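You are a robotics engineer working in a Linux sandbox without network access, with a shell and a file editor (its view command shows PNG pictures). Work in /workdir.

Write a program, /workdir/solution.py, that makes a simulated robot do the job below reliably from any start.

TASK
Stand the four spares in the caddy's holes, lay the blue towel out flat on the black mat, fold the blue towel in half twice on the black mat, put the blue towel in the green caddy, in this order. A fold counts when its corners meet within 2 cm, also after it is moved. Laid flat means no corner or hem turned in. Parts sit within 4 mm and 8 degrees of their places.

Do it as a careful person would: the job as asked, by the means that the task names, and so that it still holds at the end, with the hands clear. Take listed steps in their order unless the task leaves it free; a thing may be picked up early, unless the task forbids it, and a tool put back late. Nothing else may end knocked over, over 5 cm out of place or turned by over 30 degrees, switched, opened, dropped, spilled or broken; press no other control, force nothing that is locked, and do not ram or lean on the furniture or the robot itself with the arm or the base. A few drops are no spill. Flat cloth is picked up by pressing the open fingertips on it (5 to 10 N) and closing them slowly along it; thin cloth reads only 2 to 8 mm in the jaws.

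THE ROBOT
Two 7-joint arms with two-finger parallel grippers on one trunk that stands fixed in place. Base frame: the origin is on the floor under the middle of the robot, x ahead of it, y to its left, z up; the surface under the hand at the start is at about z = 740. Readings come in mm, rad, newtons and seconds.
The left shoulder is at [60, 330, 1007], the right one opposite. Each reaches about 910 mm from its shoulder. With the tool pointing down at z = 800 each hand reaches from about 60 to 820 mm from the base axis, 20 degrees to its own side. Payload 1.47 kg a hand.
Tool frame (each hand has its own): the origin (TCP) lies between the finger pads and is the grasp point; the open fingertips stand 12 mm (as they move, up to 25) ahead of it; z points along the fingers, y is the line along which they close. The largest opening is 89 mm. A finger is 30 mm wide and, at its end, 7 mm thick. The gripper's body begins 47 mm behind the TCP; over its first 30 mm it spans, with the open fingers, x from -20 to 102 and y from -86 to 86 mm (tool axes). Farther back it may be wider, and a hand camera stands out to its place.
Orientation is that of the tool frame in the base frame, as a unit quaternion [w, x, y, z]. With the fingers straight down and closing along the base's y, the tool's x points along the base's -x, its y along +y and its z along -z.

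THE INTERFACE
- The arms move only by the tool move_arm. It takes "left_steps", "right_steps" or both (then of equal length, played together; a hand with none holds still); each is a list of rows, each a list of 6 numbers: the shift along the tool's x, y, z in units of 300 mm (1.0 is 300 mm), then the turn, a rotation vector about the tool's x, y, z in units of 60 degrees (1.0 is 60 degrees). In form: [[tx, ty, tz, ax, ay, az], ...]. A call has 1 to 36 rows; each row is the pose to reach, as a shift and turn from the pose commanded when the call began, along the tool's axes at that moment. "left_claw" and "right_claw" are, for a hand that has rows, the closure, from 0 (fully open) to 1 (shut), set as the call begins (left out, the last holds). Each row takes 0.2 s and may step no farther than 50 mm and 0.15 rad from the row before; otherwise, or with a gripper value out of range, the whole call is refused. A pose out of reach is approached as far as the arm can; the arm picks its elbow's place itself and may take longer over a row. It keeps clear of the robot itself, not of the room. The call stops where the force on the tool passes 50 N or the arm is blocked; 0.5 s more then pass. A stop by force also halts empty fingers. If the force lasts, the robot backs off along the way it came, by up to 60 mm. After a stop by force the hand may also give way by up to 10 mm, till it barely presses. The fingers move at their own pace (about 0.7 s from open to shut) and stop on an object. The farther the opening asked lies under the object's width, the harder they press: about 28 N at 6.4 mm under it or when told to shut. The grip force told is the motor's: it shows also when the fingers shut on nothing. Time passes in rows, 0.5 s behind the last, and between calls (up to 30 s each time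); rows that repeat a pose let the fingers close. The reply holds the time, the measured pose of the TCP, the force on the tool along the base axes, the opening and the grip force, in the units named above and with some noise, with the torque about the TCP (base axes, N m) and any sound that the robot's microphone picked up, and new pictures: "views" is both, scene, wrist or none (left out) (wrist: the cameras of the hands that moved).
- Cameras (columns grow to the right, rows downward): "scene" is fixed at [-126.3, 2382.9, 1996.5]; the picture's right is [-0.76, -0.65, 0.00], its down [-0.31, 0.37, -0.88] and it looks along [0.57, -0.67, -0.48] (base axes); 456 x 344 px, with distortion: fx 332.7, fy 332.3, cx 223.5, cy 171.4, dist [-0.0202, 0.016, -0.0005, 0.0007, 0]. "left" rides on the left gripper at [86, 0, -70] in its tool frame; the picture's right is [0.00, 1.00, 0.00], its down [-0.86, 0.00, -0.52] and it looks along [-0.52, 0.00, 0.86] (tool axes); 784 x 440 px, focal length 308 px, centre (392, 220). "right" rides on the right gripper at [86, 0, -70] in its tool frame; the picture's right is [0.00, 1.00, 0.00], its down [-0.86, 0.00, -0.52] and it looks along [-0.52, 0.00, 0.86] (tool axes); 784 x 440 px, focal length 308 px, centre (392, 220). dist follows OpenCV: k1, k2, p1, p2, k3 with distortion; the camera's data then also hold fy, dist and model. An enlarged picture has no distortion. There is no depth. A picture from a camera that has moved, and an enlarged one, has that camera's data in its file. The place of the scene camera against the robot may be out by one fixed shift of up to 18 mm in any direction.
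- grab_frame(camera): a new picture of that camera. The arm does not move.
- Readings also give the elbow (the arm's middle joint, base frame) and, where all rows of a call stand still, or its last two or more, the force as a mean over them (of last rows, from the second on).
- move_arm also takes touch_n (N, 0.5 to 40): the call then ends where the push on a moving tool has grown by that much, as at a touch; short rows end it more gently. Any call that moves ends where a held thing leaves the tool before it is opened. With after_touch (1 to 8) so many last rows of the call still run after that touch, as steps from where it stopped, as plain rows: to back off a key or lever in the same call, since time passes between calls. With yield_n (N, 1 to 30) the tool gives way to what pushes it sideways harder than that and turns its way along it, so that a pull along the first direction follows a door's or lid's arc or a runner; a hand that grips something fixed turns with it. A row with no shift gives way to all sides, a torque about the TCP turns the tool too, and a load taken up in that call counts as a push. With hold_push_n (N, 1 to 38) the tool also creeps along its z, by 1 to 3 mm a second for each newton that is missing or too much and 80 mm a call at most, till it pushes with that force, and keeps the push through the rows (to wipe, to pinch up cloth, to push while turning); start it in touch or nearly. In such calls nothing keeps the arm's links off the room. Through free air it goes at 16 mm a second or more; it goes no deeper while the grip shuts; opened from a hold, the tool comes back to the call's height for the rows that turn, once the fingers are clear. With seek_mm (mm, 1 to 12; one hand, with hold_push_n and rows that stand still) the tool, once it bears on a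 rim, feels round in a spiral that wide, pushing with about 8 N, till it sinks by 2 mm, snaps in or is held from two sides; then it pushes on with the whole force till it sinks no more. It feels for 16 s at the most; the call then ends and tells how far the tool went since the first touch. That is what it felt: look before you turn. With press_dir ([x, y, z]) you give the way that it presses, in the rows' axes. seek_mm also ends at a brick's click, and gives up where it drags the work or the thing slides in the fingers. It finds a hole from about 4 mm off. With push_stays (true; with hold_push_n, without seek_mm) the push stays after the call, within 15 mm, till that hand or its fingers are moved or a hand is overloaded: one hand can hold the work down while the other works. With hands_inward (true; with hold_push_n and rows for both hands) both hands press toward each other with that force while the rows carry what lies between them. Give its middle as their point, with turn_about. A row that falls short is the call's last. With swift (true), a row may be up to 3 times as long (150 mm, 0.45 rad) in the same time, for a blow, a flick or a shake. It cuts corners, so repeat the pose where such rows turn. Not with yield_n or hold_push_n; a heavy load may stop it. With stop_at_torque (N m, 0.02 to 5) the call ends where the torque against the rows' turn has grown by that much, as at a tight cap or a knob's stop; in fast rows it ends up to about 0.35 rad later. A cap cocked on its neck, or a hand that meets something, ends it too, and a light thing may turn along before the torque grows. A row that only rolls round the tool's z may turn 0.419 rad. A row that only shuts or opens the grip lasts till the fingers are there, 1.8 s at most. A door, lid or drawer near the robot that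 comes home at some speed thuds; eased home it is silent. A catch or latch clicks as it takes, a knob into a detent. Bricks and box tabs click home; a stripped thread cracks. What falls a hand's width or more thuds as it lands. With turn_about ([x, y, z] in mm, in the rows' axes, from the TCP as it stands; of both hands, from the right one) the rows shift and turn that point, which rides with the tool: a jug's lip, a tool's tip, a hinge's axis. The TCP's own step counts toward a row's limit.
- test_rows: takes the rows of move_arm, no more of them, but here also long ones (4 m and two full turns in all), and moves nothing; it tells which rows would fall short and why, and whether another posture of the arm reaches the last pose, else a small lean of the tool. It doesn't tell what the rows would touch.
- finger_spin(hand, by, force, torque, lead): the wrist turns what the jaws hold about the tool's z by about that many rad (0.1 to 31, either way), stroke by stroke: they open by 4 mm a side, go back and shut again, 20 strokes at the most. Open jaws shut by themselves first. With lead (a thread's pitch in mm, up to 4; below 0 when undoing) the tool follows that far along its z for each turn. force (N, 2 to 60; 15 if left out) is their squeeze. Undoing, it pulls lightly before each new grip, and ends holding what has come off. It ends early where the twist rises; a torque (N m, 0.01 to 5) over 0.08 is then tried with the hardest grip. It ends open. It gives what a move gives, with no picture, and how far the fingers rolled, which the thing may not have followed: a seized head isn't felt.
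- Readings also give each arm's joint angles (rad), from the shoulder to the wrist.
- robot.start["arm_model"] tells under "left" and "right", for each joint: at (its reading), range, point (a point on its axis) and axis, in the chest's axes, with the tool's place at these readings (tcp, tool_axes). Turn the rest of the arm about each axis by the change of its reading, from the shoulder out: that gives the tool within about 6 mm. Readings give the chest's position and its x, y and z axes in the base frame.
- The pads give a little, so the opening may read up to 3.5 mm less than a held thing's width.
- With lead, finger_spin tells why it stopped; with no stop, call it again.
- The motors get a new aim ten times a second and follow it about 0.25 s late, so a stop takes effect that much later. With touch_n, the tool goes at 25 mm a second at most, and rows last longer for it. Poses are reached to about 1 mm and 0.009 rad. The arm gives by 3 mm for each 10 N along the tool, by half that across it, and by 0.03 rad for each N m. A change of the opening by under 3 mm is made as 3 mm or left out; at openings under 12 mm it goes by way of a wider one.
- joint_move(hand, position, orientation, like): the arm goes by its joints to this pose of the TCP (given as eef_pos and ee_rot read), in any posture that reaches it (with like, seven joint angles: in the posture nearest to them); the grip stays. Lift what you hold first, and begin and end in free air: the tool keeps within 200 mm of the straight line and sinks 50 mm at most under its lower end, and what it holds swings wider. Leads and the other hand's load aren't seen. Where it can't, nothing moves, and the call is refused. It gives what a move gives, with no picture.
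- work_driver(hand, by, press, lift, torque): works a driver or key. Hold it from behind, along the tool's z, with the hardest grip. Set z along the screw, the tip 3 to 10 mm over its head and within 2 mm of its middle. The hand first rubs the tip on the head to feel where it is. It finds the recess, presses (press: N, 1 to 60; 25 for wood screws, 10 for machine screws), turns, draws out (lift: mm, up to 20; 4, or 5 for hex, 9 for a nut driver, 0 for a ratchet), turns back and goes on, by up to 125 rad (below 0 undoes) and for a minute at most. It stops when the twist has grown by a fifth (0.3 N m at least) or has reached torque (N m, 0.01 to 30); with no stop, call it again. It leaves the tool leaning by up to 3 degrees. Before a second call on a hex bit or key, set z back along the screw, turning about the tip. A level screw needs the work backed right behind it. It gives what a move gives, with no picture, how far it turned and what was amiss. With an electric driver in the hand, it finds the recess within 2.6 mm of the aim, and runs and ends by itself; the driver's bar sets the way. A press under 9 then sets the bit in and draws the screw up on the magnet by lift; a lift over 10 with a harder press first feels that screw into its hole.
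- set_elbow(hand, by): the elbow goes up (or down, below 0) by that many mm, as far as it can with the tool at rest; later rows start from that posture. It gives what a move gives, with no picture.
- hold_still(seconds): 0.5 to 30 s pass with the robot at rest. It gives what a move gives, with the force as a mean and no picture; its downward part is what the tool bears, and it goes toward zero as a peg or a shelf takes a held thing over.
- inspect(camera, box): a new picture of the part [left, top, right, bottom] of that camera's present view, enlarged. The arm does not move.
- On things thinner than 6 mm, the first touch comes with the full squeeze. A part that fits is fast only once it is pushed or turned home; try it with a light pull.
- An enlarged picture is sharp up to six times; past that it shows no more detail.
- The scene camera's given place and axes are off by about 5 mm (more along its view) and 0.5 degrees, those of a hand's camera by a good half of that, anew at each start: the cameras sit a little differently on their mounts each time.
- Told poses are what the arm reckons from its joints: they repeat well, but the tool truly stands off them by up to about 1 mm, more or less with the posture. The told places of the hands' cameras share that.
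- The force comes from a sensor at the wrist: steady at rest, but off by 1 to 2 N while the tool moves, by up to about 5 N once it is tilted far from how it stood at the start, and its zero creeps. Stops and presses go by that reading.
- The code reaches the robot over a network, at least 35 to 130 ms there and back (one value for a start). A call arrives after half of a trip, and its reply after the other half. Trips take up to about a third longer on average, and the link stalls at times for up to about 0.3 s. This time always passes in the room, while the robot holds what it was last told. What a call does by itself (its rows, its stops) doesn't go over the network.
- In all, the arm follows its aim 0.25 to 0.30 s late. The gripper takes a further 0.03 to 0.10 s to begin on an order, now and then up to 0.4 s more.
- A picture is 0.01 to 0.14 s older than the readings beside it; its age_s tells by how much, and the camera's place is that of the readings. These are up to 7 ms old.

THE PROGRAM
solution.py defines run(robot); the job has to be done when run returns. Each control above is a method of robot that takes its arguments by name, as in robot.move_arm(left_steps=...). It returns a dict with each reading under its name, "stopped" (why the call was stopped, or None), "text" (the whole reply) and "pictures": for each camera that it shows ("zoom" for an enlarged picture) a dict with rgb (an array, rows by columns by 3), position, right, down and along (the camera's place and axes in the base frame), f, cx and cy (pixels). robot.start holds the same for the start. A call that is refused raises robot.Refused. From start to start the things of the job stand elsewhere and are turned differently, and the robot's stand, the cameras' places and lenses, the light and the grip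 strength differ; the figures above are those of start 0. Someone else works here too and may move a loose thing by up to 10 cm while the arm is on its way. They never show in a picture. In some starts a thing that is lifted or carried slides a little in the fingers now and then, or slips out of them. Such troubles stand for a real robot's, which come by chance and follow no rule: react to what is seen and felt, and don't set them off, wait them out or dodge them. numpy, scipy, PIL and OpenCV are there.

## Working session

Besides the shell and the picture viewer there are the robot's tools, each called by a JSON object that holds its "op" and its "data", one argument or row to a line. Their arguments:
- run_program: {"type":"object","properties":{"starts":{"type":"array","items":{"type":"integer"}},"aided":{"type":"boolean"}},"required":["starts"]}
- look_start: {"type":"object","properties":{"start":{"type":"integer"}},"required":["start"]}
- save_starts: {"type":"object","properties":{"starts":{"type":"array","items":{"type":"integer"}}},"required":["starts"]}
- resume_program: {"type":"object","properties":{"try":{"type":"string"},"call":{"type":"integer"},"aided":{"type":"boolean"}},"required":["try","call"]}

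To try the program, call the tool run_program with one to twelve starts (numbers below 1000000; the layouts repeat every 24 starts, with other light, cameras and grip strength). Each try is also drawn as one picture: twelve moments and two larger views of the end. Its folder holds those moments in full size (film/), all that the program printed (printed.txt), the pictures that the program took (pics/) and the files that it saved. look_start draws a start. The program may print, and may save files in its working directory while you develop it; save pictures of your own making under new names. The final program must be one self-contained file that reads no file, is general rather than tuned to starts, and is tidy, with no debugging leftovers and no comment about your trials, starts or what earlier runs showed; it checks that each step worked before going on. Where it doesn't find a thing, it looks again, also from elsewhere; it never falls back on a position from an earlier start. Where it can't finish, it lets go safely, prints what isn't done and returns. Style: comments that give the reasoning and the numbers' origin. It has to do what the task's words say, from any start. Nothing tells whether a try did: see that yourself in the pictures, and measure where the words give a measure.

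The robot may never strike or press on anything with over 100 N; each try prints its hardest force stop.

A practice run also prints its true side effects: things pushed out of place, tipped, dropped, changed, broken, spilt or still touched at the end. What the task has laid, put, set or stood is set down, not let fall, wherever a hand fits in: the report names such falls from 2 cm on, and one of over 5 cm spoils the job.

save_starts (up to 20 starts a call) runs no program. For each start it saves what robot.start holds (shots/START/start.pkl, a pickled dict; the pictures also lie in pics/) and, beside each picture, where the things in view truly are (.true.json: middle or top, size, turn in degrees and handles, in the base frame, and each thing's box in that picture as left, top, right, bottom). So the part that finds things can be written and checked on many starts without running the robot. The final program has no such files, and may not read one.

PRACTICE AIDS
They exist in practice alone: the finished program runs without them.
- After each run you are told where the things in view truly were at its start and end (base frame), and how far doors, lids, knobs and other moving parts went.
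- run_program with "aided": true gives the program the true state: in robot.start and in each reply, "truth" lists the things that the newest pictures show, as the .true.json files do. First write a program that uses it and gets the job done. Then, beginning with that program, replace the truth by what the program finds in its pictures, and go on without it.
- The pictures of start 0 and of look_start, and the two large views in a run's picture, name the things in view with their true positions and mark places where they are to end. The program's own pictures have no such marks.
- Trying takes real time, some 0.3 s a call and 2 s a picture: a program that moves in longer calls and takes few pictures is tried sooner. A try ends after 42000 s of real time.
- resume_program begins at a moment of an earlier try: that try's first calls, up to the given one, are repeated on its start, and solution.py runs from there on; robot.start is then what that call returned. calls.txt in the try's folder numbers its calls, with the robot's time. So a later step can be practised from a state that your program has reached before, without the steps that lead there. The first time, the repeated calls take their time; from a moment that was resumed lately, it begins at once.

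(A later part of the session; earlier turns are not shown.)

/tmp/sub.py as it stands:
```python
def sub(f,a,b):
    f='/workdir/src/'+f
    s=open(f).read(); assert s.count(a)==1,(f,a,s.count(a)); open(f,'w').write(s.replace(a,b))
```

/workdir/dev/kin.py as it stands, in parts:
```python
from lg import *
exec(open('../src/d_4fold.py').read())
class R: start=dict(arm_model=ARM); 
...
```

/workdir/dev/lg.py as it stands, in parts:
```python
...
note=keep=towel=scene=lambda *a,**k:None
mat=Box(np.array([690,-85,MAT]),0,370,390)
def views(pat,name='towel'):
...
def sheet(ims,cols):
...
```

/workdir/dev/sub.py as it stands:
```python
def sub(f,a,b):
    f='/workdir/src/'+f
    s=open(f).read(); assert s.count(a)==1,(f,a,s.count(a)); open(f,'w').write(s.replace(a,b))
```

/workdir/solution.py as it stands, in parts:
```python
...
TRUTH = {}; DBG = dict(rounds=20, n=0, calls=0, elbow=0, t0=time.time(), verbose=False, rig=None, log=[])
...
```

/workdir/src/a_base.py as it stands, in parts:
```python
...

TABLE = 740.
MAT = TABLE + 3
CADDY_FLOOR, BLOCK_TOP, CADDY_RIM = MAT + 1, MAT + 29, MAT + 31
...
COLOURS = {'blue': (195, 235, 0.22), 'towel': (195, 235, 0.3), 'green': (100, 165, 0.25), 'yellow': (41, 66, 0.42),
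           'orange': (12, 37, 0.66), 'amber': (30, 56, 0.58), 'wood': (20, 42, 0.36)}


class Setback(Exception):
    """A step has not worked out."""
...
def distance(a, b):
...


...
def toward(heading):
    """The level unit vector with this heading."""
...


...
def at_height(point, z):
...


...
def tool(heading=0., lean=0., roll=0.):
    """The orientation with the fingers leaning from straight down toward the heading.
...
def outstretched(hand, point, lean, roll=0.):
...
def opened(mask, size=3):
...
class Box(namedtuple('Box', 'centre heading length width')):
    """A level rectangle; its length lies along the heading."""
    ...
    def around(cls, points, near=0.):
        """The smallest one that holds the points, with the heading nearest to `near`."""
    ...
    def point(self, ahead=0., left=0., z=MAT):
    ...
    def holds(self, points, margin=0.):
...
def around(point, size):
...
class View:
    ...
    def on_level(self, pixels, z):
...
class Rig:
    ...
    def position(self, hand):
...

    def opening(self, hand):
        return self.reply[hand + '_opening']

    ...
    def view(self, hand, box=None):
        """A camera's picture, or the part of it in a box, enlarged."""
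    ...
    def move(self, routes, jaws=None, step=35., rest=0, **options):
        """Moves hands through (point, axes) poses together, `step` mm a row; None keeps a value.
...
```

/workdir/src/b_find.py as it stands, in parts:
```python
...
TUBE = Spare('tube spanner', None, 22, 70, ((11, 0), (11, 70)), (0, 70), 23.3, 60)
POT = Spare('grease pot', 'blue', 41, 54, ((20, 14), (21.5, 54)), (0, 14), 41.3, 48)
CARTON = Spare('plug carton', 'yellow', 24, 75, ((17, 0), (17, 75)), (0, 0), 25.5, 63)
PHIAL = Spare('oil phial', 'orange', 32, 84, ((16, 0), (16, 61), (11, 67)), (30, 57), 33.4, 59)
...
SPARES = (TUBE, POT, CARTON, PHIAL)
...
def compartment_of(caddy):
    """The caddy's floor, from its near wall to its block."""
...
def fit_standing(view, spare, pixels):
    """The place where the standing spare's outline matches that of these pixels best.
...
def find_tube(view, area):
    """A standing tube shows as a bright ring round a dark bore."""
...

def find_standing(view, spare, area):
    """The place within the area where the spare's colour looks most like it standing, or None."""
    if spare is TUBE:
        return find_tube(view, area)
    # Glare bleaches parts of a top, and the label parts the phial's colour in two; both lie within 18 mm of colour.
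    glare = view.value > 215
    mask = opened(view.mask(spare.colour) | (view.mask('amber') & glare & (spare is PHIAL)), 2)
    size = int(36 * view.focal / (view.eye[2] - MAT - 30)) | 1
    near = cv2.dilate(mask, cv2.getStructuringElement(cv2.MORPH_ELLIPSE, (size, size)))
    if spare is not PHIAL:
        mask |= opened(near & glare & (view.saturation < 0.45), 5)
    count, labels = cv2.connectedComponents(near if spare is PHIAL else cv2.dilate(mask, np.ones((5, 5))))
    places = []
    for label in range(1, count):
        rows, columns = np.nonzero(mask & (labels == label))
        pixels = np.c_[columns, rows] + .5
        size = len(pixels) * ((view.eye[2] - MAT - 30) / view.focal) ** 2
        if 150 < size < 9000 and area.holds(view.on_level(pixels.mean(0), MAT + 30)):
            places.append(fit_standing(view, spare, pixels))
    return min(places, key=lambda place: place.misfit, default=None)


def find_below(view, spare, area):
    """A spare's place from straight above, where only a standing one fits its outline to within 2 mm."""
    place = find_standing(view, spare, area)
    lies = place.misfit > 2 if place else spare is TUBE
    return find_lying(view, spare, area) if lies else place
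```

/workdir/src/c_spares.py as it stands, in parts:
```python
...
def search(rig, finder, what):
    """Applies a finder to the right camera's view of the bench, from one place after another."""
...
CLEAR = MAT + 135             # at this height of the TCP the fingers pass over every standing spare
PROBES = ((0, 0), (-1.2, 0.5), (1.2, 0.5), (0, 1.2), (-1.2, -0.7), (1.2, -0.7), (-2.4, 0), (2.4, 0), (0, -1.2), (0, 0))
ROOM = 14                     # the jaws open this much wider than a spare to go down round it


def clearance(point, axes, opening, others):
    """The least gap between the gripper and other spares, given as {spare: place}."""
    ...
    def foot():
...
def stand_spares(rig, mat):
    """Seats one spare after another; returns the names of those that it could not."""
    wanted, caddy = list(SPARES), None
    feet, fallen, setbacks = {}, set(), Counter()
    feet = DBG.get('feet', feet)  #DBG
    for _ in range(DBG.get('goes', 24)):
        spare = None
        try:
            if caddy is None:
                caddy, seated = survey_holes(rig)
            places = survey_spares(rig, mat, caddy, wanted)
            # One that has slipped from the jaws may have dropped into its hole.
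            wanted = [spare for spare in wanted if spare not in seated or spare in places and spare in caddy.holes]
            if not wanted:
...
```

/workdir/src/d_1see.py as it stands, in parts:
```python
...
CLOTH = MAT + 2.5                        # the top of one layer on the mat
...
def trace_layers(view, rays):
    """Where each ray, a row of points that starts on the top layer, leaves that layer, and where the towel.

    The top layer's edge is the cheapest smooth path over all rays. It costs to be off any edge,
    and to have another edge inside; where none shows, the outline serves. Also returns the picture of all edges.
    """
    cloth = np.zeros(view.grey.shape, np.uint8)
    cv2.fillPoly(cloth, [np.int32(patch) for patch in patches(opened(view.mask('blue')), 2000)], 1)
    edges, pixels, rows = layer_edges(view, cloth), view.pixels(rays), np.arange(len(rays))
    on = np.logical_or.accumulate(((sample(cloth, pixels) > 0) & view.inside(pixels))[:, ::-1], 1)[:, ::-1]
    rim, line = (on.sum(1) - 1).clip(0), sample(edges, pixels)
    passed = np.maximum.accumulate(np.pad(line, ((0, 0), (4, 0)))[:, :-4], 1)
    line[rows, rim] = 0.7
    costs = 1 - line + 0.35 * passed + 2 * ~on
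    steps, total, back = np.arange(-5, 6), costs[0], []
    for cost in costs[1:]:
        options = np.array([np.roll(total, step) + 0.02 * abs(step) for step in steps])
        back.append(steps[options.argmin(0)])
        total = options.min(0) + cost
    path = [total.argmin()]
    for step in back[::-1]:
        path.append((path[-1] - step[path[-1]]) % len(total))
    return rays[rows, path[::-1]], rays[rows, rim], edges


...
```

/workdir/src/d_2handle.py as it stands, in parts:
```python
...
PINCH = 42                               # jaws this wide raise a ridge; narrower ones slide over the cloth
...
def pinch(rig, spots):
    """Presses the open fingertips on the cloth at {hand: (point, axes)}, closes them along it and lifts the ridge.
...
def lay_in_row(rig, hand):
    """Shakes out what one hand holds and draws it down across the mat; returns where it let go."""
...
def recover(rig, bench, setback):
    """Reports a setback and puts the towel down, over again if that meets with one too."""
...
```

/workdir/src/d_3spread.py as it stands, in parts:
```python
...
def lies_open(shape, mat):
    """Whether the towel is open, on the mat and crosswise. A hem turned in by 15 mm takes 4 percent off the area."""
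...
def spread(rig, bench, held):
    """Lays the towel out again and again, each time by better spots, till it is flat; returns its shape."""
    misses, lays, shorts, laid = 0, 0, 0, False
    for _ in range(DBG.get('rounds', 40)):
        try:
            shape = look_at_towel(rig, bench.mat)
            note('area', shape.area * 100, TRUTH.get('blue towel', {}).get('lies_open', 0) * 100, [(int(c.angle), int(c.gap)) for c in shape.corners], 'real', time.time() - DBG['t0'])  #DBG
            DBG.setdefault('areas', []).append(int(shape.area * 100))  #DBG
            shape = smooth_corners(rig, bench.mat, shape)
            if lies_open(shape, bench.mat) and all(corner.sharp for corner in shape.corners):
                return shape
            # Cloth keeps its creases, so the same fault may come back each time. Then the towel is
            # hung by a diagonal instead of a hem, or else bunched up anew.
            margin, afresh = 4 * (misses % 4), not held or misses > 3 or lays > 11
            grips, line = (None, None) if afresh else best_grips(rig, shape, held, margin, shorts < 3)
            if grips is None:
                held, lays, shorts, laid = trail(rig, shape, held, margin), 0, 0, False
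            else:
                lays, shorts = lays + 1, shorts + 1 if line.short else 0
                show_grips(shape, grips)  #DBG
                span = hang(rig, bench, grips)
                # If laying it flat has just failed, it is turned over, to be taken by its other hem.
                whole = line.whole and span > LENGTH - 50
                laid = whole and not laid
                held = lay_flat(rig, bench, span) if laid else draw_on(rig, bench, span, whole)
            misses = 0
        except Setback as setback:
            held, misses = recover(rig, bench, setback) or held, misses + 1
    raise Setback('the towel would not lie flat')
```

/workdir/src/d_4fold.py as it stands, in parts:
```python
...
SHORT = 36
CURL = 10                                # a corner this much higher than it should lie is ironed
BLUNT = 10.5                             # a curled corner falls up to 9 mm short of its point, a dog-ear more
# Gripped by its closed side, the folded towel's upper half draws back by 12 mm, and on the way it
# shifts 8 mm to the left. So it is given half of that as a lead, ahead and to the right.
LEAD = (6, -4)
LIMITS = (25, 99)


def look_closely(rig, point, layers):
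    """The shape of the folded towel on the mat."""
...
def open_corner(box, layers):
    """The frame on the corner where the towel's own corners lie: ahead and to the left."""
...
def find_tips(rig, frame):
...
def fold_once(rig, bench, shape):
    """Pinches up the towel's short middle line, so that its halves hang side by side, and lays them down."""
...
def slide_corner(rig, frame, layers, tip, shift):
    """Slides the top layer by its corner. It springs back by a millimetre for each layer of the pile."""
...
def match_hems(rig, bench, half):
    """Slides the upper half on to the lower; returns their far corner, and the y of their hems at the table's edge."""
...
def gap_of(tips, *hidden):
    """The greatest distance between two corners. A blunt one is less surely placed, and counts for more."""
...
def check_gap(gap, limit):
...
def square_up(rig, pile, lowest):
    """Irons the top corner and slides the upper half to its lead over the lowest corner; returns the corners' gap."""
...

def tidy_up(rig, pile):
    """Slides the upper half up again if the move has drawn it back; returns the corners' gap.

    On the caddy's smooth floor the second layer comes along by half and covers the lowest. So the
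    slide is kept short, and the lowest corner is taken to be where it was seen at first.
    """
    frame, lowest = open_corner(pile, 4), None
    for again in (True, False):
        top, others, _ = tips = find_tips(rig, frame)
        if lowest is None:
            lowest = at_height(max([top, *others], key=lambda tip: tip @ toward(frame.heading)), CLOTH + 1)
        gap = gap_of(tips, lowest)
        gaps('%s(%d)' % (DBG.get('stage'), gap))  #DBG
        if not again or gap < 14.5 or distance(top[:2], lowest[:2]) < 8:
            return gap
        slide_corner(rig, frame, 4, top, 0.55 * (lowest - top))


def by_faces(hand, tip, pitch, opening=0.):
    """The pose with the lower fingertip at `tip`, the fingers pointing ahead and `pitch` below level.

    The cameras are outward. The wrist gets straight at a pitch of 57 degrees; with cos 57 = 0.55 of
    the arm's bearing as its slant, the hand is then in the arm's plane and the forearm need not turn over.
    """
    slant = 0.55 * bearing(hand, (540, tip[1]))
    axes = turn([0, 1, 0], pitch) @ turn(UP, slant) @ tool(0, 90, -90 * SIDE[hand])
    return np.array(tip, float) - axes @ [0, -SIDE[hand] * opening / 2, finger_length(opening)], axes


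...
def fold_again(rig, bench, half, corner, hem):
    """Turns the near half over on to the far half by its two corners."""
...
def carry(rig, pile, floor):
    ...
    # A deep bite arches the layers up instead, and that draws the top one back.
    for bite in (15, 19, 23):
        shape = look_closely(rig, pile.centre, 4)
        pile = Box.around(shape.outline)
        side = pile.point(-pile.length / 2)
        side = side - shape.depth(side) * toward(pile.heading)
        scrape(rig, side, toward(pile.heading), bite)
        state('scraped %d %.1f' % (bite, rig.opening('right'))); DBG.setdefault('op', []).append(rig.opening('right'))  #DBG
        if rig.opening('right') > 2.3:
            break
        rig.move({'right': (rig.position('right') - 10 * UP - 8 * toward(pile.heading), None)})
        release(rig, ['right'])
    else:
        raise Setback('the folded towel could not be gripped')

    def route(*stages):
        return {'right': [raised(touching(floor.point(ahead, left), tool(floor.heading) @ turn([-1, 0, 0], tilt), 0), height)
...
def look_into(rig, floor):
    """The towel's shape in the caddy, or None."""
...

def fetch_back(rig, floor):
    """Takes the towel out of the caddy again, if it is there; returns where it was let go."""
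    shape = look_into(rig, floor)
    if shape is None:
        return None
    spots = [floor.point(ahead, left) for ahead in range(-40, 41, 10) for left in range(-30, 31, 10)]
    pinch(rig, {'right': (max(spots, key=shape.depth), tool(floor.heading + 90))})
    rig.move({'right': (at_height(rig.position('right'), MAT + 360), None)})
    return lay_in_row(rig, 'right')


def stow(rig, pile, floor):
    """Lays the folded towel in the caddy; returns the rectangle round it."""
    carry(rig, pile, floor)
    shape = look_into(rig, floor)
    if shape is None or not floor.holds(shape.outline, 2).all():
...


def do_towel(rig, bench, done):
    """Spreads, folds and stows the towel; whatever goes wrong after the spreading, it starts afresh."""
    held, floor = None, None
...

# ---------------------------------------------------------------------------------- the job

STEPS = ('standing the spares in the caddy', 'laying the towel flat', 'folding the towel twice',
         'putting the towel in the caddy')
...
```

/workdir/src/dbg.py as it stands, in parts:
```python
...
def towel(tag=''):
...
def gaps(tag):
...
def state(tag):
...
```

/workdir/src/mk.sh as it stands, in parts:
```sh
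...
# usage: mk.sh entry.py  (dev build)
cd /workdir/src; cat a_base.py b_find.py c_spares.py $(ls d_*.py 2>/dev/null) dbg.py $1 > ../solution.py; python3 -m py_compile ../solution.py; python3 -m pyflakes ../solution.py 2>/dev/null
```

```bash
cd /workdir && cat > /tmp/e.py <<'E'
exec(open('/workdir/dev/sub.py').read())
sub('d_1see.py', """    for cost in costs[1:]:
        options = np.array([np.roll(total, step) + 0.02 * abs(step) for step in steps])
""", """    for cost, sideways in zip(costs[1:], np.where(line[1:] < 0.5, 0.52, 0.02)):
        options = np.array([np.roll(total, step) + sideways * abs(step) for step in steps])
""")
sub('b_find.py', """    glare = view.value > 215
    mask = opened(view.mask(spare.colour) | (view.mask('amber') & glare & (spare is PHIAL)), 2)
    size = int(36 * view.focal / (view.eye[2] - MAT - 30)) | 1
    near = cv2.dilate(mask, cv2.getStructuringElement(cv2.MORPH_ELLIPSE, (size, size)))
    if spare is not PHIAL:
        mask |= opened(near & glare & (view.saturation < 0.45), 5)
    count, labels = cv2.connectedComponents(near if spare is PHIAL else cv2.dilate(mask, np.ones((5, 5))))
    places = []
    for label in range(1, count):
        rows, columns = np.nonzero(mask & (labels == label))
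        pixels = np.c_[columns, rows] + .5
        size = len(pixels) * ((view.eye[2] - MAT - 30) / view.focal) ** 2
        if 150 < size < 9000 and area.holds(view.on_level(pixels.mean(0), MAT + 30)):
            places.append(fit_standing(view, spare, pixels))
""", """    glare, scale = view.value > 215, (view.eye[2] - MAT - 30) / view.focal
    disc = cv2.getStructuringElement(cv2.MORPH_ELLIPSE, (int(36 / scale) | 1,) * 2)
    masks, places = [opened(view.mask(spare.colour), 2)], []
    if spare is PHIAL:                                # with amber and without, as the carton's top can be amber too
        masks.append(opened(view.mask(spare.colour) | view.mask('amber') & glare, 2))
    for mask in masks:
        near = cv2.dilate(mask, disc)
        if spare is not PHIAL:
            mask |= opened(near & glare & (view.saturation < 0.45), 5)
        count, labels = cv2.connectedComponents(near if spare is PHIAL else cv2.dilate(mask, np.ones((5, 5))))
        for label in range(1, count):
            rows, columns = np.nonzero(mask & (labels == label))
            pixels = np.c_[columns, rows] + .5
            if 150 < len(pixels) * scale ** 2 < 9000 and area.holds(view.on_level(pixels.mean(0), MAT + 30)):
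                places.append(fit_standing(view, spare, pixels))
""")
sub('a_base.py', """    def opening(self, hand):""", """    def time_used(self):
        \"\"\"The part of the time allowed for the job that has gone by.\"\"\"
        return self.reply['clock'] / PATIENCE

    def opening(self, hand):""")
sub('a_base.py', """
TABLE = 740.""", """PATIENCE = 6000                          # seconds; one go at the towel takes about 600

TABLE = 740.""")
F='d_3spread.py'
sub(F, """    misses, lays, shorts, laid = 0, 0, 0, False
    for _ in range(DBG.get('rounds', 40)):""", """    misses, lays, shorts, opens, laid = 0, 0, 0, 0, False
    while rig.time_used() < 1:""")
sub(F, """            if lies_open(shape, bench.mat) and all(corner.sharp for corner in shape.corners):
                return shape
""", """            if lies_open(shape, bench.mat):
                opens += 1                            # what five lays have not sharpened is a curl that has set
                if all(corner.square if opens > 5 else corner.sharp for corner in shape.corners):
                    return shape
""")
F='d_4fold.py'
sub(F, """# Gripped by its closed side, the folded towel's upper half draws back by 12 mm, and on the way it
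# shifts 8 mm to the left. So it is given half of that as a lead, ahead and to the right.
LEAD = (6, -4)
LIMITS = (25, 99)
""", """# Gripped by its closed side, the folded towel's upper half draws back by about 6 mm, and on the way it
# shifts as much to the left. So it is given half of that as a lead, ahead and to the right.
LEAD = (3, -3)
""")
s=open('/workdir/src/'+F).read()
i=s.index('def tidy_up'); j=s.index('def by_faces')
s=s[:i]+'''def tidy_up(rig, pile):
    """Slides the upper half up again if the move has drawn it back; returns the corners' gap.

    On the caddy's smooth floor the second layer comes along by half and covers the lowest. So the
    slide is kept short, and as it may hide a corner it is not trusted to gain more than 7 mm.
    """
    frame = open_corner(pile, 4)
    top, others, _ = tips = find_tips(rig, frame)
    lowest = at_height(max([top, *others], key=lambda tip: tip @ toward(frame.heading)), CLOTH + 1)
    gap = gap_of(tips, lowest)
    gaps('%s(%d)' % (DBG.get('stage'), gap))  #DBG
    if gap < 15.5 or distance(top[:2], lowest[:2]) < 8:
        return gap
    slide_corner(rig, frame, 4, top, 0.55 * (lowest - top))
    return max(gap_of(find_tips(rig, frame), lowest), gap - 7)


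'''+s[j:]
i=s.index('def fetch_back'); j=s.index('def stow')
s=s[:i]+'''def fetch_back(rig, floor):
    """Takes the towel out of the caddy again, if there is enough of it to pinch; returns where it was let go."""
    shape = look_into(rig, floor)
    spots = [floor.point(ahead, left) for ahead in range(-40, 41, 10) for left in range(-30, 61, 10)]
    if shape is None or max(map(shape.depth, spots)) < PINCH / 2:
        return None
    pinch(rig, {'right': (max(spots, key=shape.depth), tool(floor.heading + 90))})
    # Rising any higher over the caddy, the forearm would meet the wall.
    rig.move({'right': [(at_height(rig.position('right'), MAT + 170), None),
                        outstretched('right', floor.point(-40, floor.width / 2 + 70, MAT + 320), 20)]})
    return lay_in_row(rig, 'right')


'''+s[j:]
i=s.index('def do_towel'); j=s.index('# ---------------------------------------------------------------------------------- the job')
s=s[:i]+'''def fold_twice(rig, bench, shape):
    """Returns the rectangle round the folded towel, and its corners' gap."""
    half = fold_once(rig, bench, shape)
    corner, hem = match_hems(rig, bench, half)
    half = Box.around(look_closely(rig, half.centre, 2).outline)
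    pile = fold_again(rig, bench, half, corner, hem)
    DBG['stage'] = 'pile'  #DBG
    return pile, square_up(rig, pile, corner)


def do_towel(rig, bench, done):
    """Spreads, folds and stows the towel. A fold cannot be undone neatly, so after a bad one it starts afresh."""
    held, floor = None, None
    while rig.time_used() < 1:
        del done[1:]
        try:
            if floor:
                held, floor = fetch_back(rig, floor) or held, None
            shape = spread(rig, bench, held)
            done.append(STEPS[1])
            DBG.pop('order', 0); state('flat')  #DBG
            # A gap is measured to about 3.5 mm. Less of that is kept in hand as the time runs out.
            limit = MEETING - 3.5 + 2.5 * rig.time_used()
            pile, gap = fold_twice(rig, bench, shape)
            check_gap(gap, limit)
            done.append(STEPS[2])
            floor = compartment_of(search(rig, find_caddy, 'the caddy'))
            note('floor', floor); DBG['stage'] = 'caddy'  #DBG
            gap = tidy_up(rig, stow(rig, pile, floor))
            gaps('end(%d)' % gap)  #DBG
            check_gap(gap, limit)
            done.append(STEPS[3])
            return
        except Setback as setback:
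            held = recover(rig, bench, setback) or [bench.mat.point(bench.mat.length / 2)]
    raise Setback('the time is up')


'''+s[j:]
open('/workdir/src/'+F,'w').write(s)
sub(F, """CURL = 10 """, """MEETING = 20                             # the task's limit for the gap between corners
CURL = 10 """)
sub(F, "if rig.opening('right') > 2.3:", "if rig.opening('right') > 3.2:                # four layers read 4 mm or more, the outer two alone up to 2.7")
E
python3 /tmp/e.py; cd src; ./mk.sh none.py; cd ../dev; cat > ph.py <<'E'
from lg import *
for n,v,tr in views('123_','not seated'):
    s=find_standing(v,PHIAL,around([795,-391],36)); print(n,s and (s.foot,round(s.misfit,1)))
for n,v,tr in views('123_,108_','survey'):
    t=tr.get('oil phial'); s=find_standing(v,PHIAL,Box(mat.point(20), mat.heading, mat.length + 20, mat.width + 160))
    if t and t['centre'][1]>-300 and (s is None or distance(s.foot[:2],t['centre'][:2])>6): print(n,t['centre'],s)
E
python3 ph.py
```

```text
123.84/6 (array([ 793.7, -391. ,  743. ]), 0.5)
123.85/5 (array([ 795.4, -391.4,  743. ]), 0.7)
123.87/8 (array([ 794.9, -391. ,  743. ]), 0.4)
123.88/6 (array([ 794.7, -393. ,  743. ]), 0.5)
123.90/6 (array([ 793.7, -392.8,  743. ]), 0.6)
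123.92/6 (array([ 793.8, -395.3,  743. ]), 0.5)
123.93/5 (array([ 794.8, -393.4,  743. ]), 6.1)
123.95/5 (array([ 794.5, -390.9,  743. ]), 0.6)
108.73/1 [707.0, -102.0, 785.0] Place(foot=array([ 706.1, -114.8,  743. ]), heading=np.float64(712.3265188473581), lying=False, misfit=6.693322250138447)
108.73/2 [707.0, -102.0, 785.0] Place(foot=array([ 708.6, -110.1,  743. ]), heading=np.float64(727.3619704925686), lying=False, misfit=4.982643244883264)
108.73/3 [707.0, -102.0, 785.0] Place(foot=array([ 703.2, -109.4,  743. ]), heading=np.float64(-487.2080791477639), lying=False, misfit=6.639303110522321)
108.73/4 [707.0, -102.0, 785.0] Place(foot=array([ 707.1, -149.5,  743. ]), heading=np.float64(-735.2233673340103), lying=False, misfit=16.2335705267956)
108.73/7 [707.0, -102.0, 785.0] Place(foot=array([ 708.8, -110.1,  743. ]), heading=np.float64(-937.185881473129), lying=False, misfit=5.069612045228945)
108.73/8 [707.0, -102.0, 785.0] Place(foot=array([ 704. , -108.6,  743. ]), heading=np.float64(307.29911210507254), lying=False, misfit=6.421365783167599)
108.73/9 [707.0, -102.0, 785.0] Place(foot=array([ 706.2, -145.8,  743. ]), heading=np.float64(74.86480239079923), lying=False, misfit=14.280533986583075)
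108.73/12 [707.0, -102.0, 785.0] Place(foot=array([ 708.2, -109.3,  743. ]), heading=np.float64(37.43749814030956), lying=False, misfit=10.232775666842196)
108.73/13 [707.0, -102.0, 785.0] Place(foot=array([ 703.7, -109.3,  743. ]), heading=np.float64(502.3962177246591), lying=False, misfit=6.661148220666712)
108.73/14 [707.0, -102.0, 785.0] None
108.73/15 [707.0, -102.0, 785.0] Place(foot=array([ 707.7, -108.8,  743. ]), heading=np.float64(637.4724844883505), lying=False, misfit=5.610700343749313)
108.73/16 [707.0, -102.0, 785.0] None
108.73/17 [707.0, -102.0, 785.0] Place(foot=array([ 708.5, -109.8,  743. ]), heading=np.float64(772.3452808647588), lying=False, misfit=5.628412142461927)
108.73/18 [707.0, -102.0, 785.0] None
108.73/19 [707.0, -102.0, 785.0] None
108.73/21 [707.0, -102.0, 785.0] Place(foot=array([ 706.3, -112.1,  743. ]), heading=np.float64(-682.4588286036576), lying=False, misfit=5.59296103499576)
108.73/22 [707.0, -102.0, 785.0] Place(foot=array([ 709.1, -110.9,  743. ]), heading=np.float64(37.56545710926317), lying=False, misfit=6.239611180481345)
108.73/23 [707.0, -102.0, 785.0] None
108.73/24 [707.0, -102.0, 785.0] None
108.73/26 [707.0, -102.0, 785.0] Place(foot=array([ 706.2, -115.1,  743. ]), heading=np.float64(-682.4849131482301), lying=False, misfit=7.213828488506983)
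108.73/28 [707.0, -102.0, 785.0] None
108.73/29 [707.0, -102.0, 785.0] None
108.73/30 [707.0, -102.0, 785.0] Place(foot=array([ 708.1, -108. ,  743. ]), heading=np.float64(427.3895106624358), lying=False, misfit=4.268920284645541)
108.73/31 [707.0, -102.0, 785.0] Place(foot=array([ 706.5, -113.9,  743. ]), heading=np.float64(712.3909426209941), lying=False, misfit=7.909530961657254)
108.73/32 [707.0, -102.0, 785.0] Place(foot=array([ 711.8, -113.8,  743. ]), heading=np.float64(37.364767947906614), lying=False, misfit=12.489322810229005)
108.73/33 [707.0, -102.0, 785.0] Place(foot=array([ 703.7, -108.8,  743. ]), heading=np.float64(52.37319000303104), lying=False, misfit=6.4818564261689975)
108.73/36 [707.0, -102.0, 785.0] None
108.73/37 [707.0, -102.0, 785.0] Place(foot=array([ 707.8, -108. ,  743. ]), heading=np.float64(997.461526370414), lying=False, misfit=4.782992847664324)
108.73/39 [707.0, -102.0, 785.0] None
108.73/41 [707.0, -102.0, 785.0] Place(foot=array([ 706.1, -114.8,  743. ]), heading=np.float64(772.2781030107111), lying=False, misfit=7.3561145276490425)
108.73/42 [707.0, -102.0, 785.0] Place(foot=array([ 711.6, -114.5,  743. ]), heading=np.float64(772.2837359012577), lying=False, misfit=7.149665739243596)
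108.73/43 [707.0, -102.0, 785.0] Place(foot=array([ 703. , -109.4,  743. ]), heading=np.float64(487.3300548405122), lying=False, misfit=6.549813036941921)
108.73/45 [707.0, -102.0, 785.0] Place(foot=array([ 708.2, -108.2,  743. ]), heading=np.float64(172.3647182865234), lying=False, misfit=3.9961332676099515)
108.73/46 [707.0, -102.0, 785.0] Place(foot=array([ 706.8, -111. ,  743. ]), heading=np.float64(-682.3823264973576), lying=False, misfit=6.980680874247983)
108.73/48 [707.0, -102.0, 785.0] Place(foot=array([ 703.7, -108.9,  743. ]), heading=np.float64(-457.2844607927731), lying=False, misfit=6.502858559806817)
108.73/49 [707.0, -102.0, 785.0] None
108.73/50 [707.0, -102.0, 785.0] Place(foot=array([ 707.6, -109. ,  743. ]), heading=np.float64(52.14920528596209), lying=False, misfit=5.182092352849685)
108.73/52 [707.0, -102.0, 785.0] Place(foot=array([ 710.2, -111.5,  743. ]), heading=np.float64(67.26214617645857), lying=False, misfit=11.222622211206994)
108.73/54 [707.0, -102.0, 785.0] None
108.73/55 [707.0, -102.0, 785.0] Place(foot=array([ 707.6, -109.8,  743. ]), heading=np.float64(667.3913519239485), lying=False, misfit=5.514790065227667)
108.73/56 [707.0, -102.0, 785.0] Place(foot=array([ 705.7, -114.7,  743. ]), heading=np.float64(-682.3756170347469), lying=False, misfit=6.72468618444918)
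108.73/57 [707.0, -102.0, 785.0] None
108.73/58 [707.0, -102.0, 785.0] Place(foot=array([ 702.5, -109.8,  743. ]), heading=np.float64(607.483804770702), lying=False, misfit=6.801258291362395)
108.73/60 [707.0, -102.0, 785.0] Place(foot=array([ 708.4, -108.5,  743. ]), heading=np.float64(757.3436453471531), lying=False, misfit=5.333764756632602)
108.73/61 [707.0, -102.0, 785.0] Place(foot=array([ 706.9, -113.5,  743. ]), heading=np.float64(712.3949688674378), lying=False, misfit=6.62845612906734)
108.73/66 [707.0, -102.0, 785.0] Place(foot=array([ 706.1, -113.8,  743. ]), heading=np.float64(-607.4795313229323), lying=False, misfit=7.010386111843605)
108.73/67 [707.0, -102.0, 785.0] Place(foot=array([ 709.8, -111.2,  743. ]), heading=np.float64(772.4255922646171), lying=False, misfit=5.994211631041317)
108.73/68 [707.0, -102.0, 785.0] Place(foot=array([ 703.2, -108.8,  743. ]), heading=np.float64(547.3584997347872), lying=False, misfit=6.640463915130559)
108.73/71 [707.0, -102.0, 785.0] Place(foot=array([ 708. , -116.9,  743. ]), heading=np.float64(7.226204467665353), lying=False, misfit=15.911642644377348)
108.73/72 [707.0, -102.0, 785.0] Place(foot=array([ 709.7, -111. ,  743. ]), heading=np.float64(-727.2864560225884), lying=False, misfit=6.309959263159077)
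108.73/73 [707.0, -102.0, 785.0] Place(foot=array([ 703.7, -109.3,  743. ]), heading=np.float64(442.17013914752494), lying=False, misfit=6.477057149328294)
108.73/74 [707.0, -102.0, 785.0] None
108.73/80 [707.0, -102.0, 785.0] None
108.73/81 [707.0, -102.0, 785.0] Place(foot=array([ 708. , -108.3,  743. ]), heading=np.float64(-7.40943421841068), lying=False, misfit=4.55821279433334)
108.73/82 [707.0, -102.0, 785.0] Place(foot=array([ 706.9, -113.7,  743. ]), heading=np.float64(712.4618440895596), lying=False, misfit=8.538658376895325)
108.73/83 [707.0, -102.0, 785.0] Place(foot=array([ 709.5, -110.8,  743. ]), heading=np.float64(727.3080582820872), lying=False, misfit=6.096618280575857)
108.73/84 [707.0, -102.0, 785.0] Place(foot=array([ 703.4, -109.5,  743. ]), heading=np.float64(52.292483087802935), lying=False, misfit=6.379466768503549)
108.73/85 [707.0, -102.0, 785.0] None
108.73/86 [707.0, -102.0, 785.0] Place(foot=array([ 707.9, -108.2,  743. ]), heading=np.float64(502.33254655914993), lying=False, misfit=4.993105740946791)
108.73/87 [707.0, -102.0, 785.0] Place(foot=array([ 706.1, -114.4,  743. ]), heading=np.float64(712.1990875326877), lying=False, misfit=7.243228633423415)
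108.73/88 [707.0, -102.0, 785.0] Place(foot=array([ 711.8, -114.2,  743. ]), heading=np.float64(-682.3318514089136), lying=False, misfit=7.667436935264227)
108.73/89 [707.0, -102.0, 785.0] Place(foot=array([ 703.6, -109.3,  743. ]), heading=np.float64(37.679084596162426), lying=False, misfit=6.337669995612214)
108.73/90 [707.0, -102.0, 785.0] None
108.73/93 [707.0, -102.0, 785.0] Place(foot=array([ 708.6, -109.5,  743. ]), heading=np.float64(727.417687399325), lying=False, misfit=5.837239675440994)
108.73/97 [707.0, -102.0, 785.0] Place(foot=array([ 706.6, -111.6,  743. ]), heading=np.float64(-682.4852318546101), lying=False, misfit=5.373052325886668)
108.73/98 [707.0, -102.0, 785.0] Place(foot=array([ 708.8, -109.6,  743. ]), heading=np.float64(-712.4800253679831), lying=False, misfit=5.798756658501656)
108.73/99 [707.0, -102.0, 785.0] None
108.73/101 [707.0, -102.0, 785.0] Place(foot=array([ 708., -108.,  743.]), heading=np.float64(7.412172178472747), lying=False, misfit=4.624283361031925)
108.73/102 [707.0, -102.0, 785.0] Place(foot=array([ 707.2, -113.2,  743. ]), heading=np.float64(712.2932181939788), lying=False, misfit=5.899717464734064)
108.73/105 [707.0, -102.0, 785.0] None
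108.73/106 [707.0, -102.0, 785.0] Place(foot=array([ 708., -108.,  743.]), heading=np.float64(7.238618208165198), lying=False, misfit=3.694223245236931)
108.73/112 [707.0, -102.0, 785.0] Place(foot=array([ 707. , -113.3,  743. ]), heading=np.float64(-712.4703831798303), lying=False, misfit=5.722617359805001)
108.73/113 [707.0, -102.0, 785.0] Place(foot=array([ 708.7, -108.9,  743. ]), heading=np.float64(1837.4351526807209), lying=False, misfit=5.053449381676164)
108.73/115 [707.0, -102.0, 785.0] None
108.73/117 [707.0, -102.0, 785.0] Place(foot=array([ 706.4, -113.2,  743. ]), heading=np.float64(-442.2638362080257), lying=False, misfit=6.622286624735885)
108.73/118 [707.0, -102.0, 785.0] Place(foot=array([ 708.7, -109.4,  743. ]), heading=np.float64(52.278905094986136), lying=False, misfit=5.865896624957483)
108.73/119 [707.0, -102.0, 785.0] Place(foot=array([ 704.3, -108.1,  743. ]), heading=np.float64(487.31103706350336), lying=False, misfit=6.361128452966231)
108.73/121 [707.0, -102.0, 785.0] Place(foot=array([ 708.4, -108.1,  743. ]), heading=np.float64(757.3202355711343), lying=False, misfit=4.596919111797158)
123.86/1 [722.0, -229.0, 785.0] Place(foot=array([ 634.3, -164.2,  743. ]), heading=np.float64(502.3748737630027), lying=False, misfit=3.0399563626386974)
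123.86/2 [722.0, -229.0, 785.0] Place(foot=array([ 633.4, -164. ,  743. ]), heading=np.float64(667.40794753955), lying=False, misfit=2.697055118132912)
123.86/3 [722.0, -229.0, 785.0] Place(foot=array([ 634. , -163.9,  743. ]), heading=np.float64(667.2910148602313), lying=False, misfit=2.9468474110491165)
123.95/2 [683.0, -120.0, 785.0] Place(foot=array([ 681.5, -191.3,  743. ]), heading=np.float64(712.1532508356187), lying=False, misfit=5.362724676271239)
```

```bash
cd /workdir/dev; cat > ph.py <<'E'
from lg import *
ims=[]
for n,v,tr in list(views('123_start86,123_start95,110_,123_start88','survey'))[:14]+list(views('108_start73','survey'))[:4]:
    t=tr['oil phial']['centre']; c=tr['plug carton']['centre']; u=v.pixels(np.mean([t,c],0)).astype(int)
    o=np.ascontiguousarray(v.rgb[...,::-1].clip(0,255).astype(np.uint8)); m=o//3; m[v.mask('amber')&(v.value>215)]=(0,255,255); m[v.mask('orange')]=(0,0,255)
    cut=lambda a:cv2.resize(cv2.getRectSubPix(a,(130,110),(int(u[0]),int(u[1]))),None,fx=2.4,fy=2.4,interpolation=0)
    im=np.hstack([cut(o),cut(m)]); s=find_standing(v,PHIAL,around(t,50)); cv2.putText(im,n+' %s'%(s and round(s.misfit,1)),(5,15),0,0.5,(255,255,0)); ims.append(im)
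sheet(ims,3)
E
python3 ph.py
```

```text
(no output)
```

View /tmp/a.png

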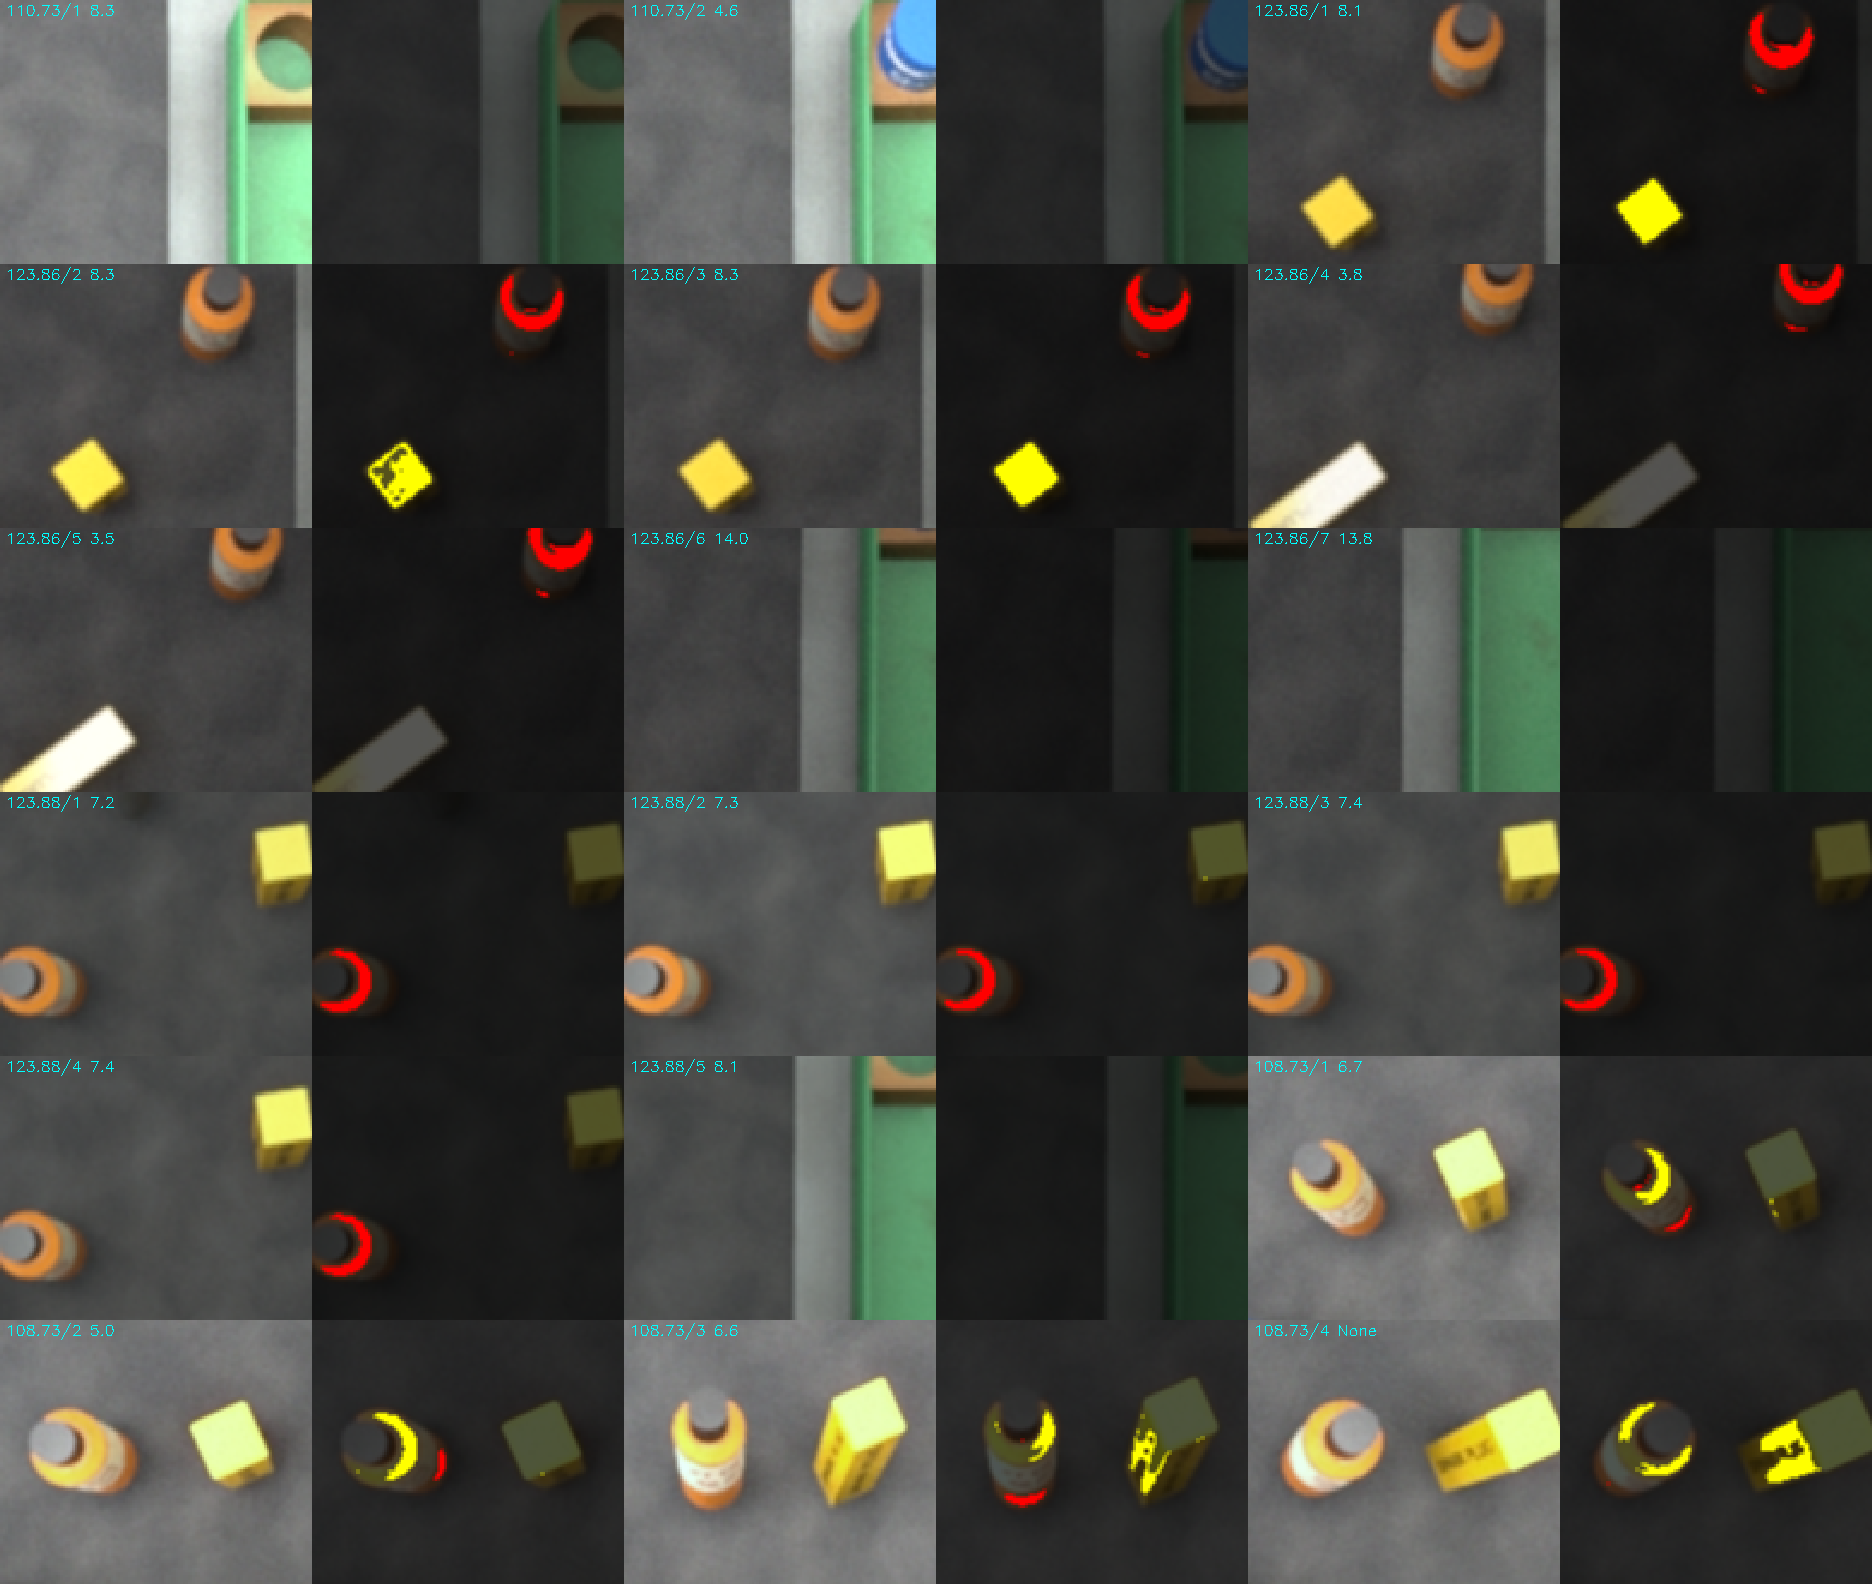

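```bash
cd /workdir && cat > /tmp/e.py <<'E'
exec(open('/workdir/dev/sub.py').read())
s=open('/workdir/src/b_find.py').read()
i=s.index('def find_standing'); j=s.index('def find_below')
s=s[:i]+'''def best_patch(view, spare, area, mask):
    """The place within the area where a patch of the mask looks most like the spare standing, or None."""
    # Glare bleaches parts of a top, and the label parts the phial's colour in two; both lie within 18 mm of colour.
    mask, scale = opened(mask, 2), (view.eye[2] - MAT - 30) / view.focal
    near = cv2.dilate(mask, cv2.getStructuringElement(cv2.MORPH_ELLIPSE, (int(36 / scale) | 1,) * 2))
    if spare is not PHIAL:
        mask |= opened(near & (view.value > GLARE) & (view.saturation < 0.45), 5)
    count, labels = cv2.connectedComponents(near if spare is PHIAL else cv2.dilate(mask, np.ones((5, 5))))
    places = []
    for label in range(1, count):
        rows, columns = np.nonzero(mask & (labels == label))
        pixels = np.c_[columns, rows] + .5
        if 150 < len(pixels) * scale ** 2 < 9000 and area.holds(view.on_level(pixels.mean(0), MAT + 30)):
            places.append(fit_standing(view, spare, pixels))
    return min(places, key=lambda place: place.misfit, default=None)


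def find_standing(view, spare, area):
    """Where a spare stands within the area, or None."""
    if spare is TUBE:
        return find_tube(view, area)
    place = best_patch(view, spare, area, view.mask(spare.colour))
    if spare is PHIAL:
        # The carton can look amber too, so where there is orange, only the amber next to it counts.
        fuller = best_patch(view, spare, around(place.foot, 60) if place else area,
                            view.mask('orange') | view.mask('amber') & (view.value > GLARE))
        if fuller and (place is None or fuller.misfit < place.misfit):
            return fuller
    return place


'''+s[j:]
open('/workdir/src/b_find.py','w').write(s)
sub('a_base.py', """'wood': (20, 42, 0.36)}
""", """'wood': (20, 42, 0.36)}
GLARE = 215                              # from this value on, a channel may have been clipped before the balancing
""")
E
python3 /tmp/e.py; cd dev;  cat > ph.py <<'E'
from lg import *
for n,v,tr in views('123_','not seated'):
    s=find_standing(v,PHIAL,around([795,-391],36)); print(n,s and (s.foot,round(s.misfit,1)))
for n,v,tr in views('123_,100_,098_,108_start7[24-9],108_start8','survey'):
  for sp in SPARES:
    t=tr.get(sp.name)
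    if not t or t['centre'][1]<-300 or t['centre'][2]<768 or int(n.split('/')[1])>6: continue
    s=find_standing(v,sp,Box(mat.point(20), mat.heading, mat.length + 20, mat.width + 160))
    if (s is None or distance(s.foot[:2],t['centre'][:2])>7): print(n,sp.name,t['centre'],s and (s.foot,round(s.misfit,1)))
E
python3 ph.py
```

```text
123.84/6 (array([ 793.7, -391. ,  743. ]), 0.5)
123.85/5 (array([ 795.4, -391.4,  743. ]), 0.7)
123.87/8 (array([ 794.9, -391. ,  743. ]), 0.4)
123.88/6 (array([ 794.7, -393. ,  743. ]), 0.5)
123.90/6 (array([ 793.7, -392.8,  743. ]), 0.6)
123.92/6 (array([ 793.8, -395.3,  743. ]), 0.5)
123.93/5 (array([ 794.8, -393.4,  743. ]), 6.1)
123.95/5 (array([ 794.5, -390.9,  743. ]), 0.6)
```

```bash
cd /workdir && cat > /tmp/e.py <<'E'
exec(open('/workdir/dev/sub.py').read())
sub('c_spares.py', """    feet = DBG.get('feet', feet)  #DBG
    for _ in range(DBG.get('goes', 24)):""", """    for _ in range(6 * len(SPARES)):""")
sub('c_spares.py', """PROBES = ((0, 0), (-1.2, 0.5), (1.2, 0.5), (0, 1.2), (-1.2, -0.7), (1.2, -0.7), (-2.4, 0), (2.4, 0), (0, -1.2), (0, 0))
ROOM = 14                     # the jaws open this much wider than a spare to go down round it
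""", """ROOM = 14                     # the jaws open this much wider than a spare to go down round it
# Where a hole is felt for, from where it was seen. The steps are a little under the 1.4 mm of play in it.
PROBES = ((0, 0), (-1.2, 0.5), (1.2, 0.5), (0, 1.2), (-1.2, -0.7), (1.2, -0.7), (-2.4, 0), (2.4, 0), (0, -1.2), (0, 0))
""")
E
python3 /tmp/e.py; cd src; cat > final.sh <<'E'
#!/bin/bash
# the clean build
cd /workdir/src; cat a_base.py b_find.py c_spares.py d_*.py | grep -v '#DBG$' > ../solution.py; python3 -m py_compile ../solution.py
grep -nE 'DBG|TRUTH|\b(note|keep|state|gaps|towel|say|why)\(' ../solution.py | grep -vE '_towel\('
python3 - <<'P'
import ast,builtins,collections
src=open('/workdir/solution.py').read(); t=ast.parse(src)
loads=collections.Counter(n.id for n in ast.walk(t) if isinstance(n,ast.Name) and isinstance(n.ctx,ast.Load))+collections.Counter(n.attr for n in ast.walk(t) if isinstance(n,ast.Attribute))
glob=set()
for n in t.body:
    if isinstance(n,(ast.FunctionDef,ast.ClassDef)): glob.add(n.name)
    elif isinstance(n,(ast.Import,ast.ImportFrom)): glob|={(a.asname or a.name) for a in n.names}
    elif isinstance(n,ast.Assign): glob|={m.id for x in n.targets for m in ast.walk(x) if isinstance(m,ast.Name)}
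print('unused',[g for g in glob if not loads[g]],[f.name for c in t.body if isinstance(c,ast.ClassDef) for f in c.body if isinstance(f,ast.FunctionDef) and not loads[f.name]])
for f in [n for n in t.body if isinstance(n,ast.FunctionDef)]+[f for c in t.body if isinstance(c,ast.ClassDef) for f in c.body if isinstance(f,ast.FunctionDef)]:
    st={n.id for n in ast.walk(f) if isinstance(n,ast.Name) and isinstance(n.ctx,ast.Store)}|{a.arg for a in ast.walk(f) if isinstance(a,ast.arg)}|{n.name for n in ast.walk(f) if isinstance(n,(ast.FunctionDef,ast.ExceptHandler)) and n is not f}
    ld={n.id for n in ast.walk(f) if isinstance(n,ast.Name) and isinstance(n.ctx,ast.Load)}
    if st-ld-{'_','self',None}: print(f.name,'unused',st-ld-{'_',None})
    if ld-st-glob-set(dir(builtins)): print(f.name,'UNDEFINED',ld-st-glob-set(dir(builtins)))
L=src.split('\n'); print(len(L),'lines; long:',[(i+1,len(l)) for i,l in enumerate(L) if len(l)>130])
P
E
chmod +x final.sh; ./final.sh
```

```text
unused [] ['__init__', '__init__', '__init__', '__init__']
2080 lines; long: [(600, 133), (1107, 133), (1249, 131), (1896, 133), (1905, 133)]
```

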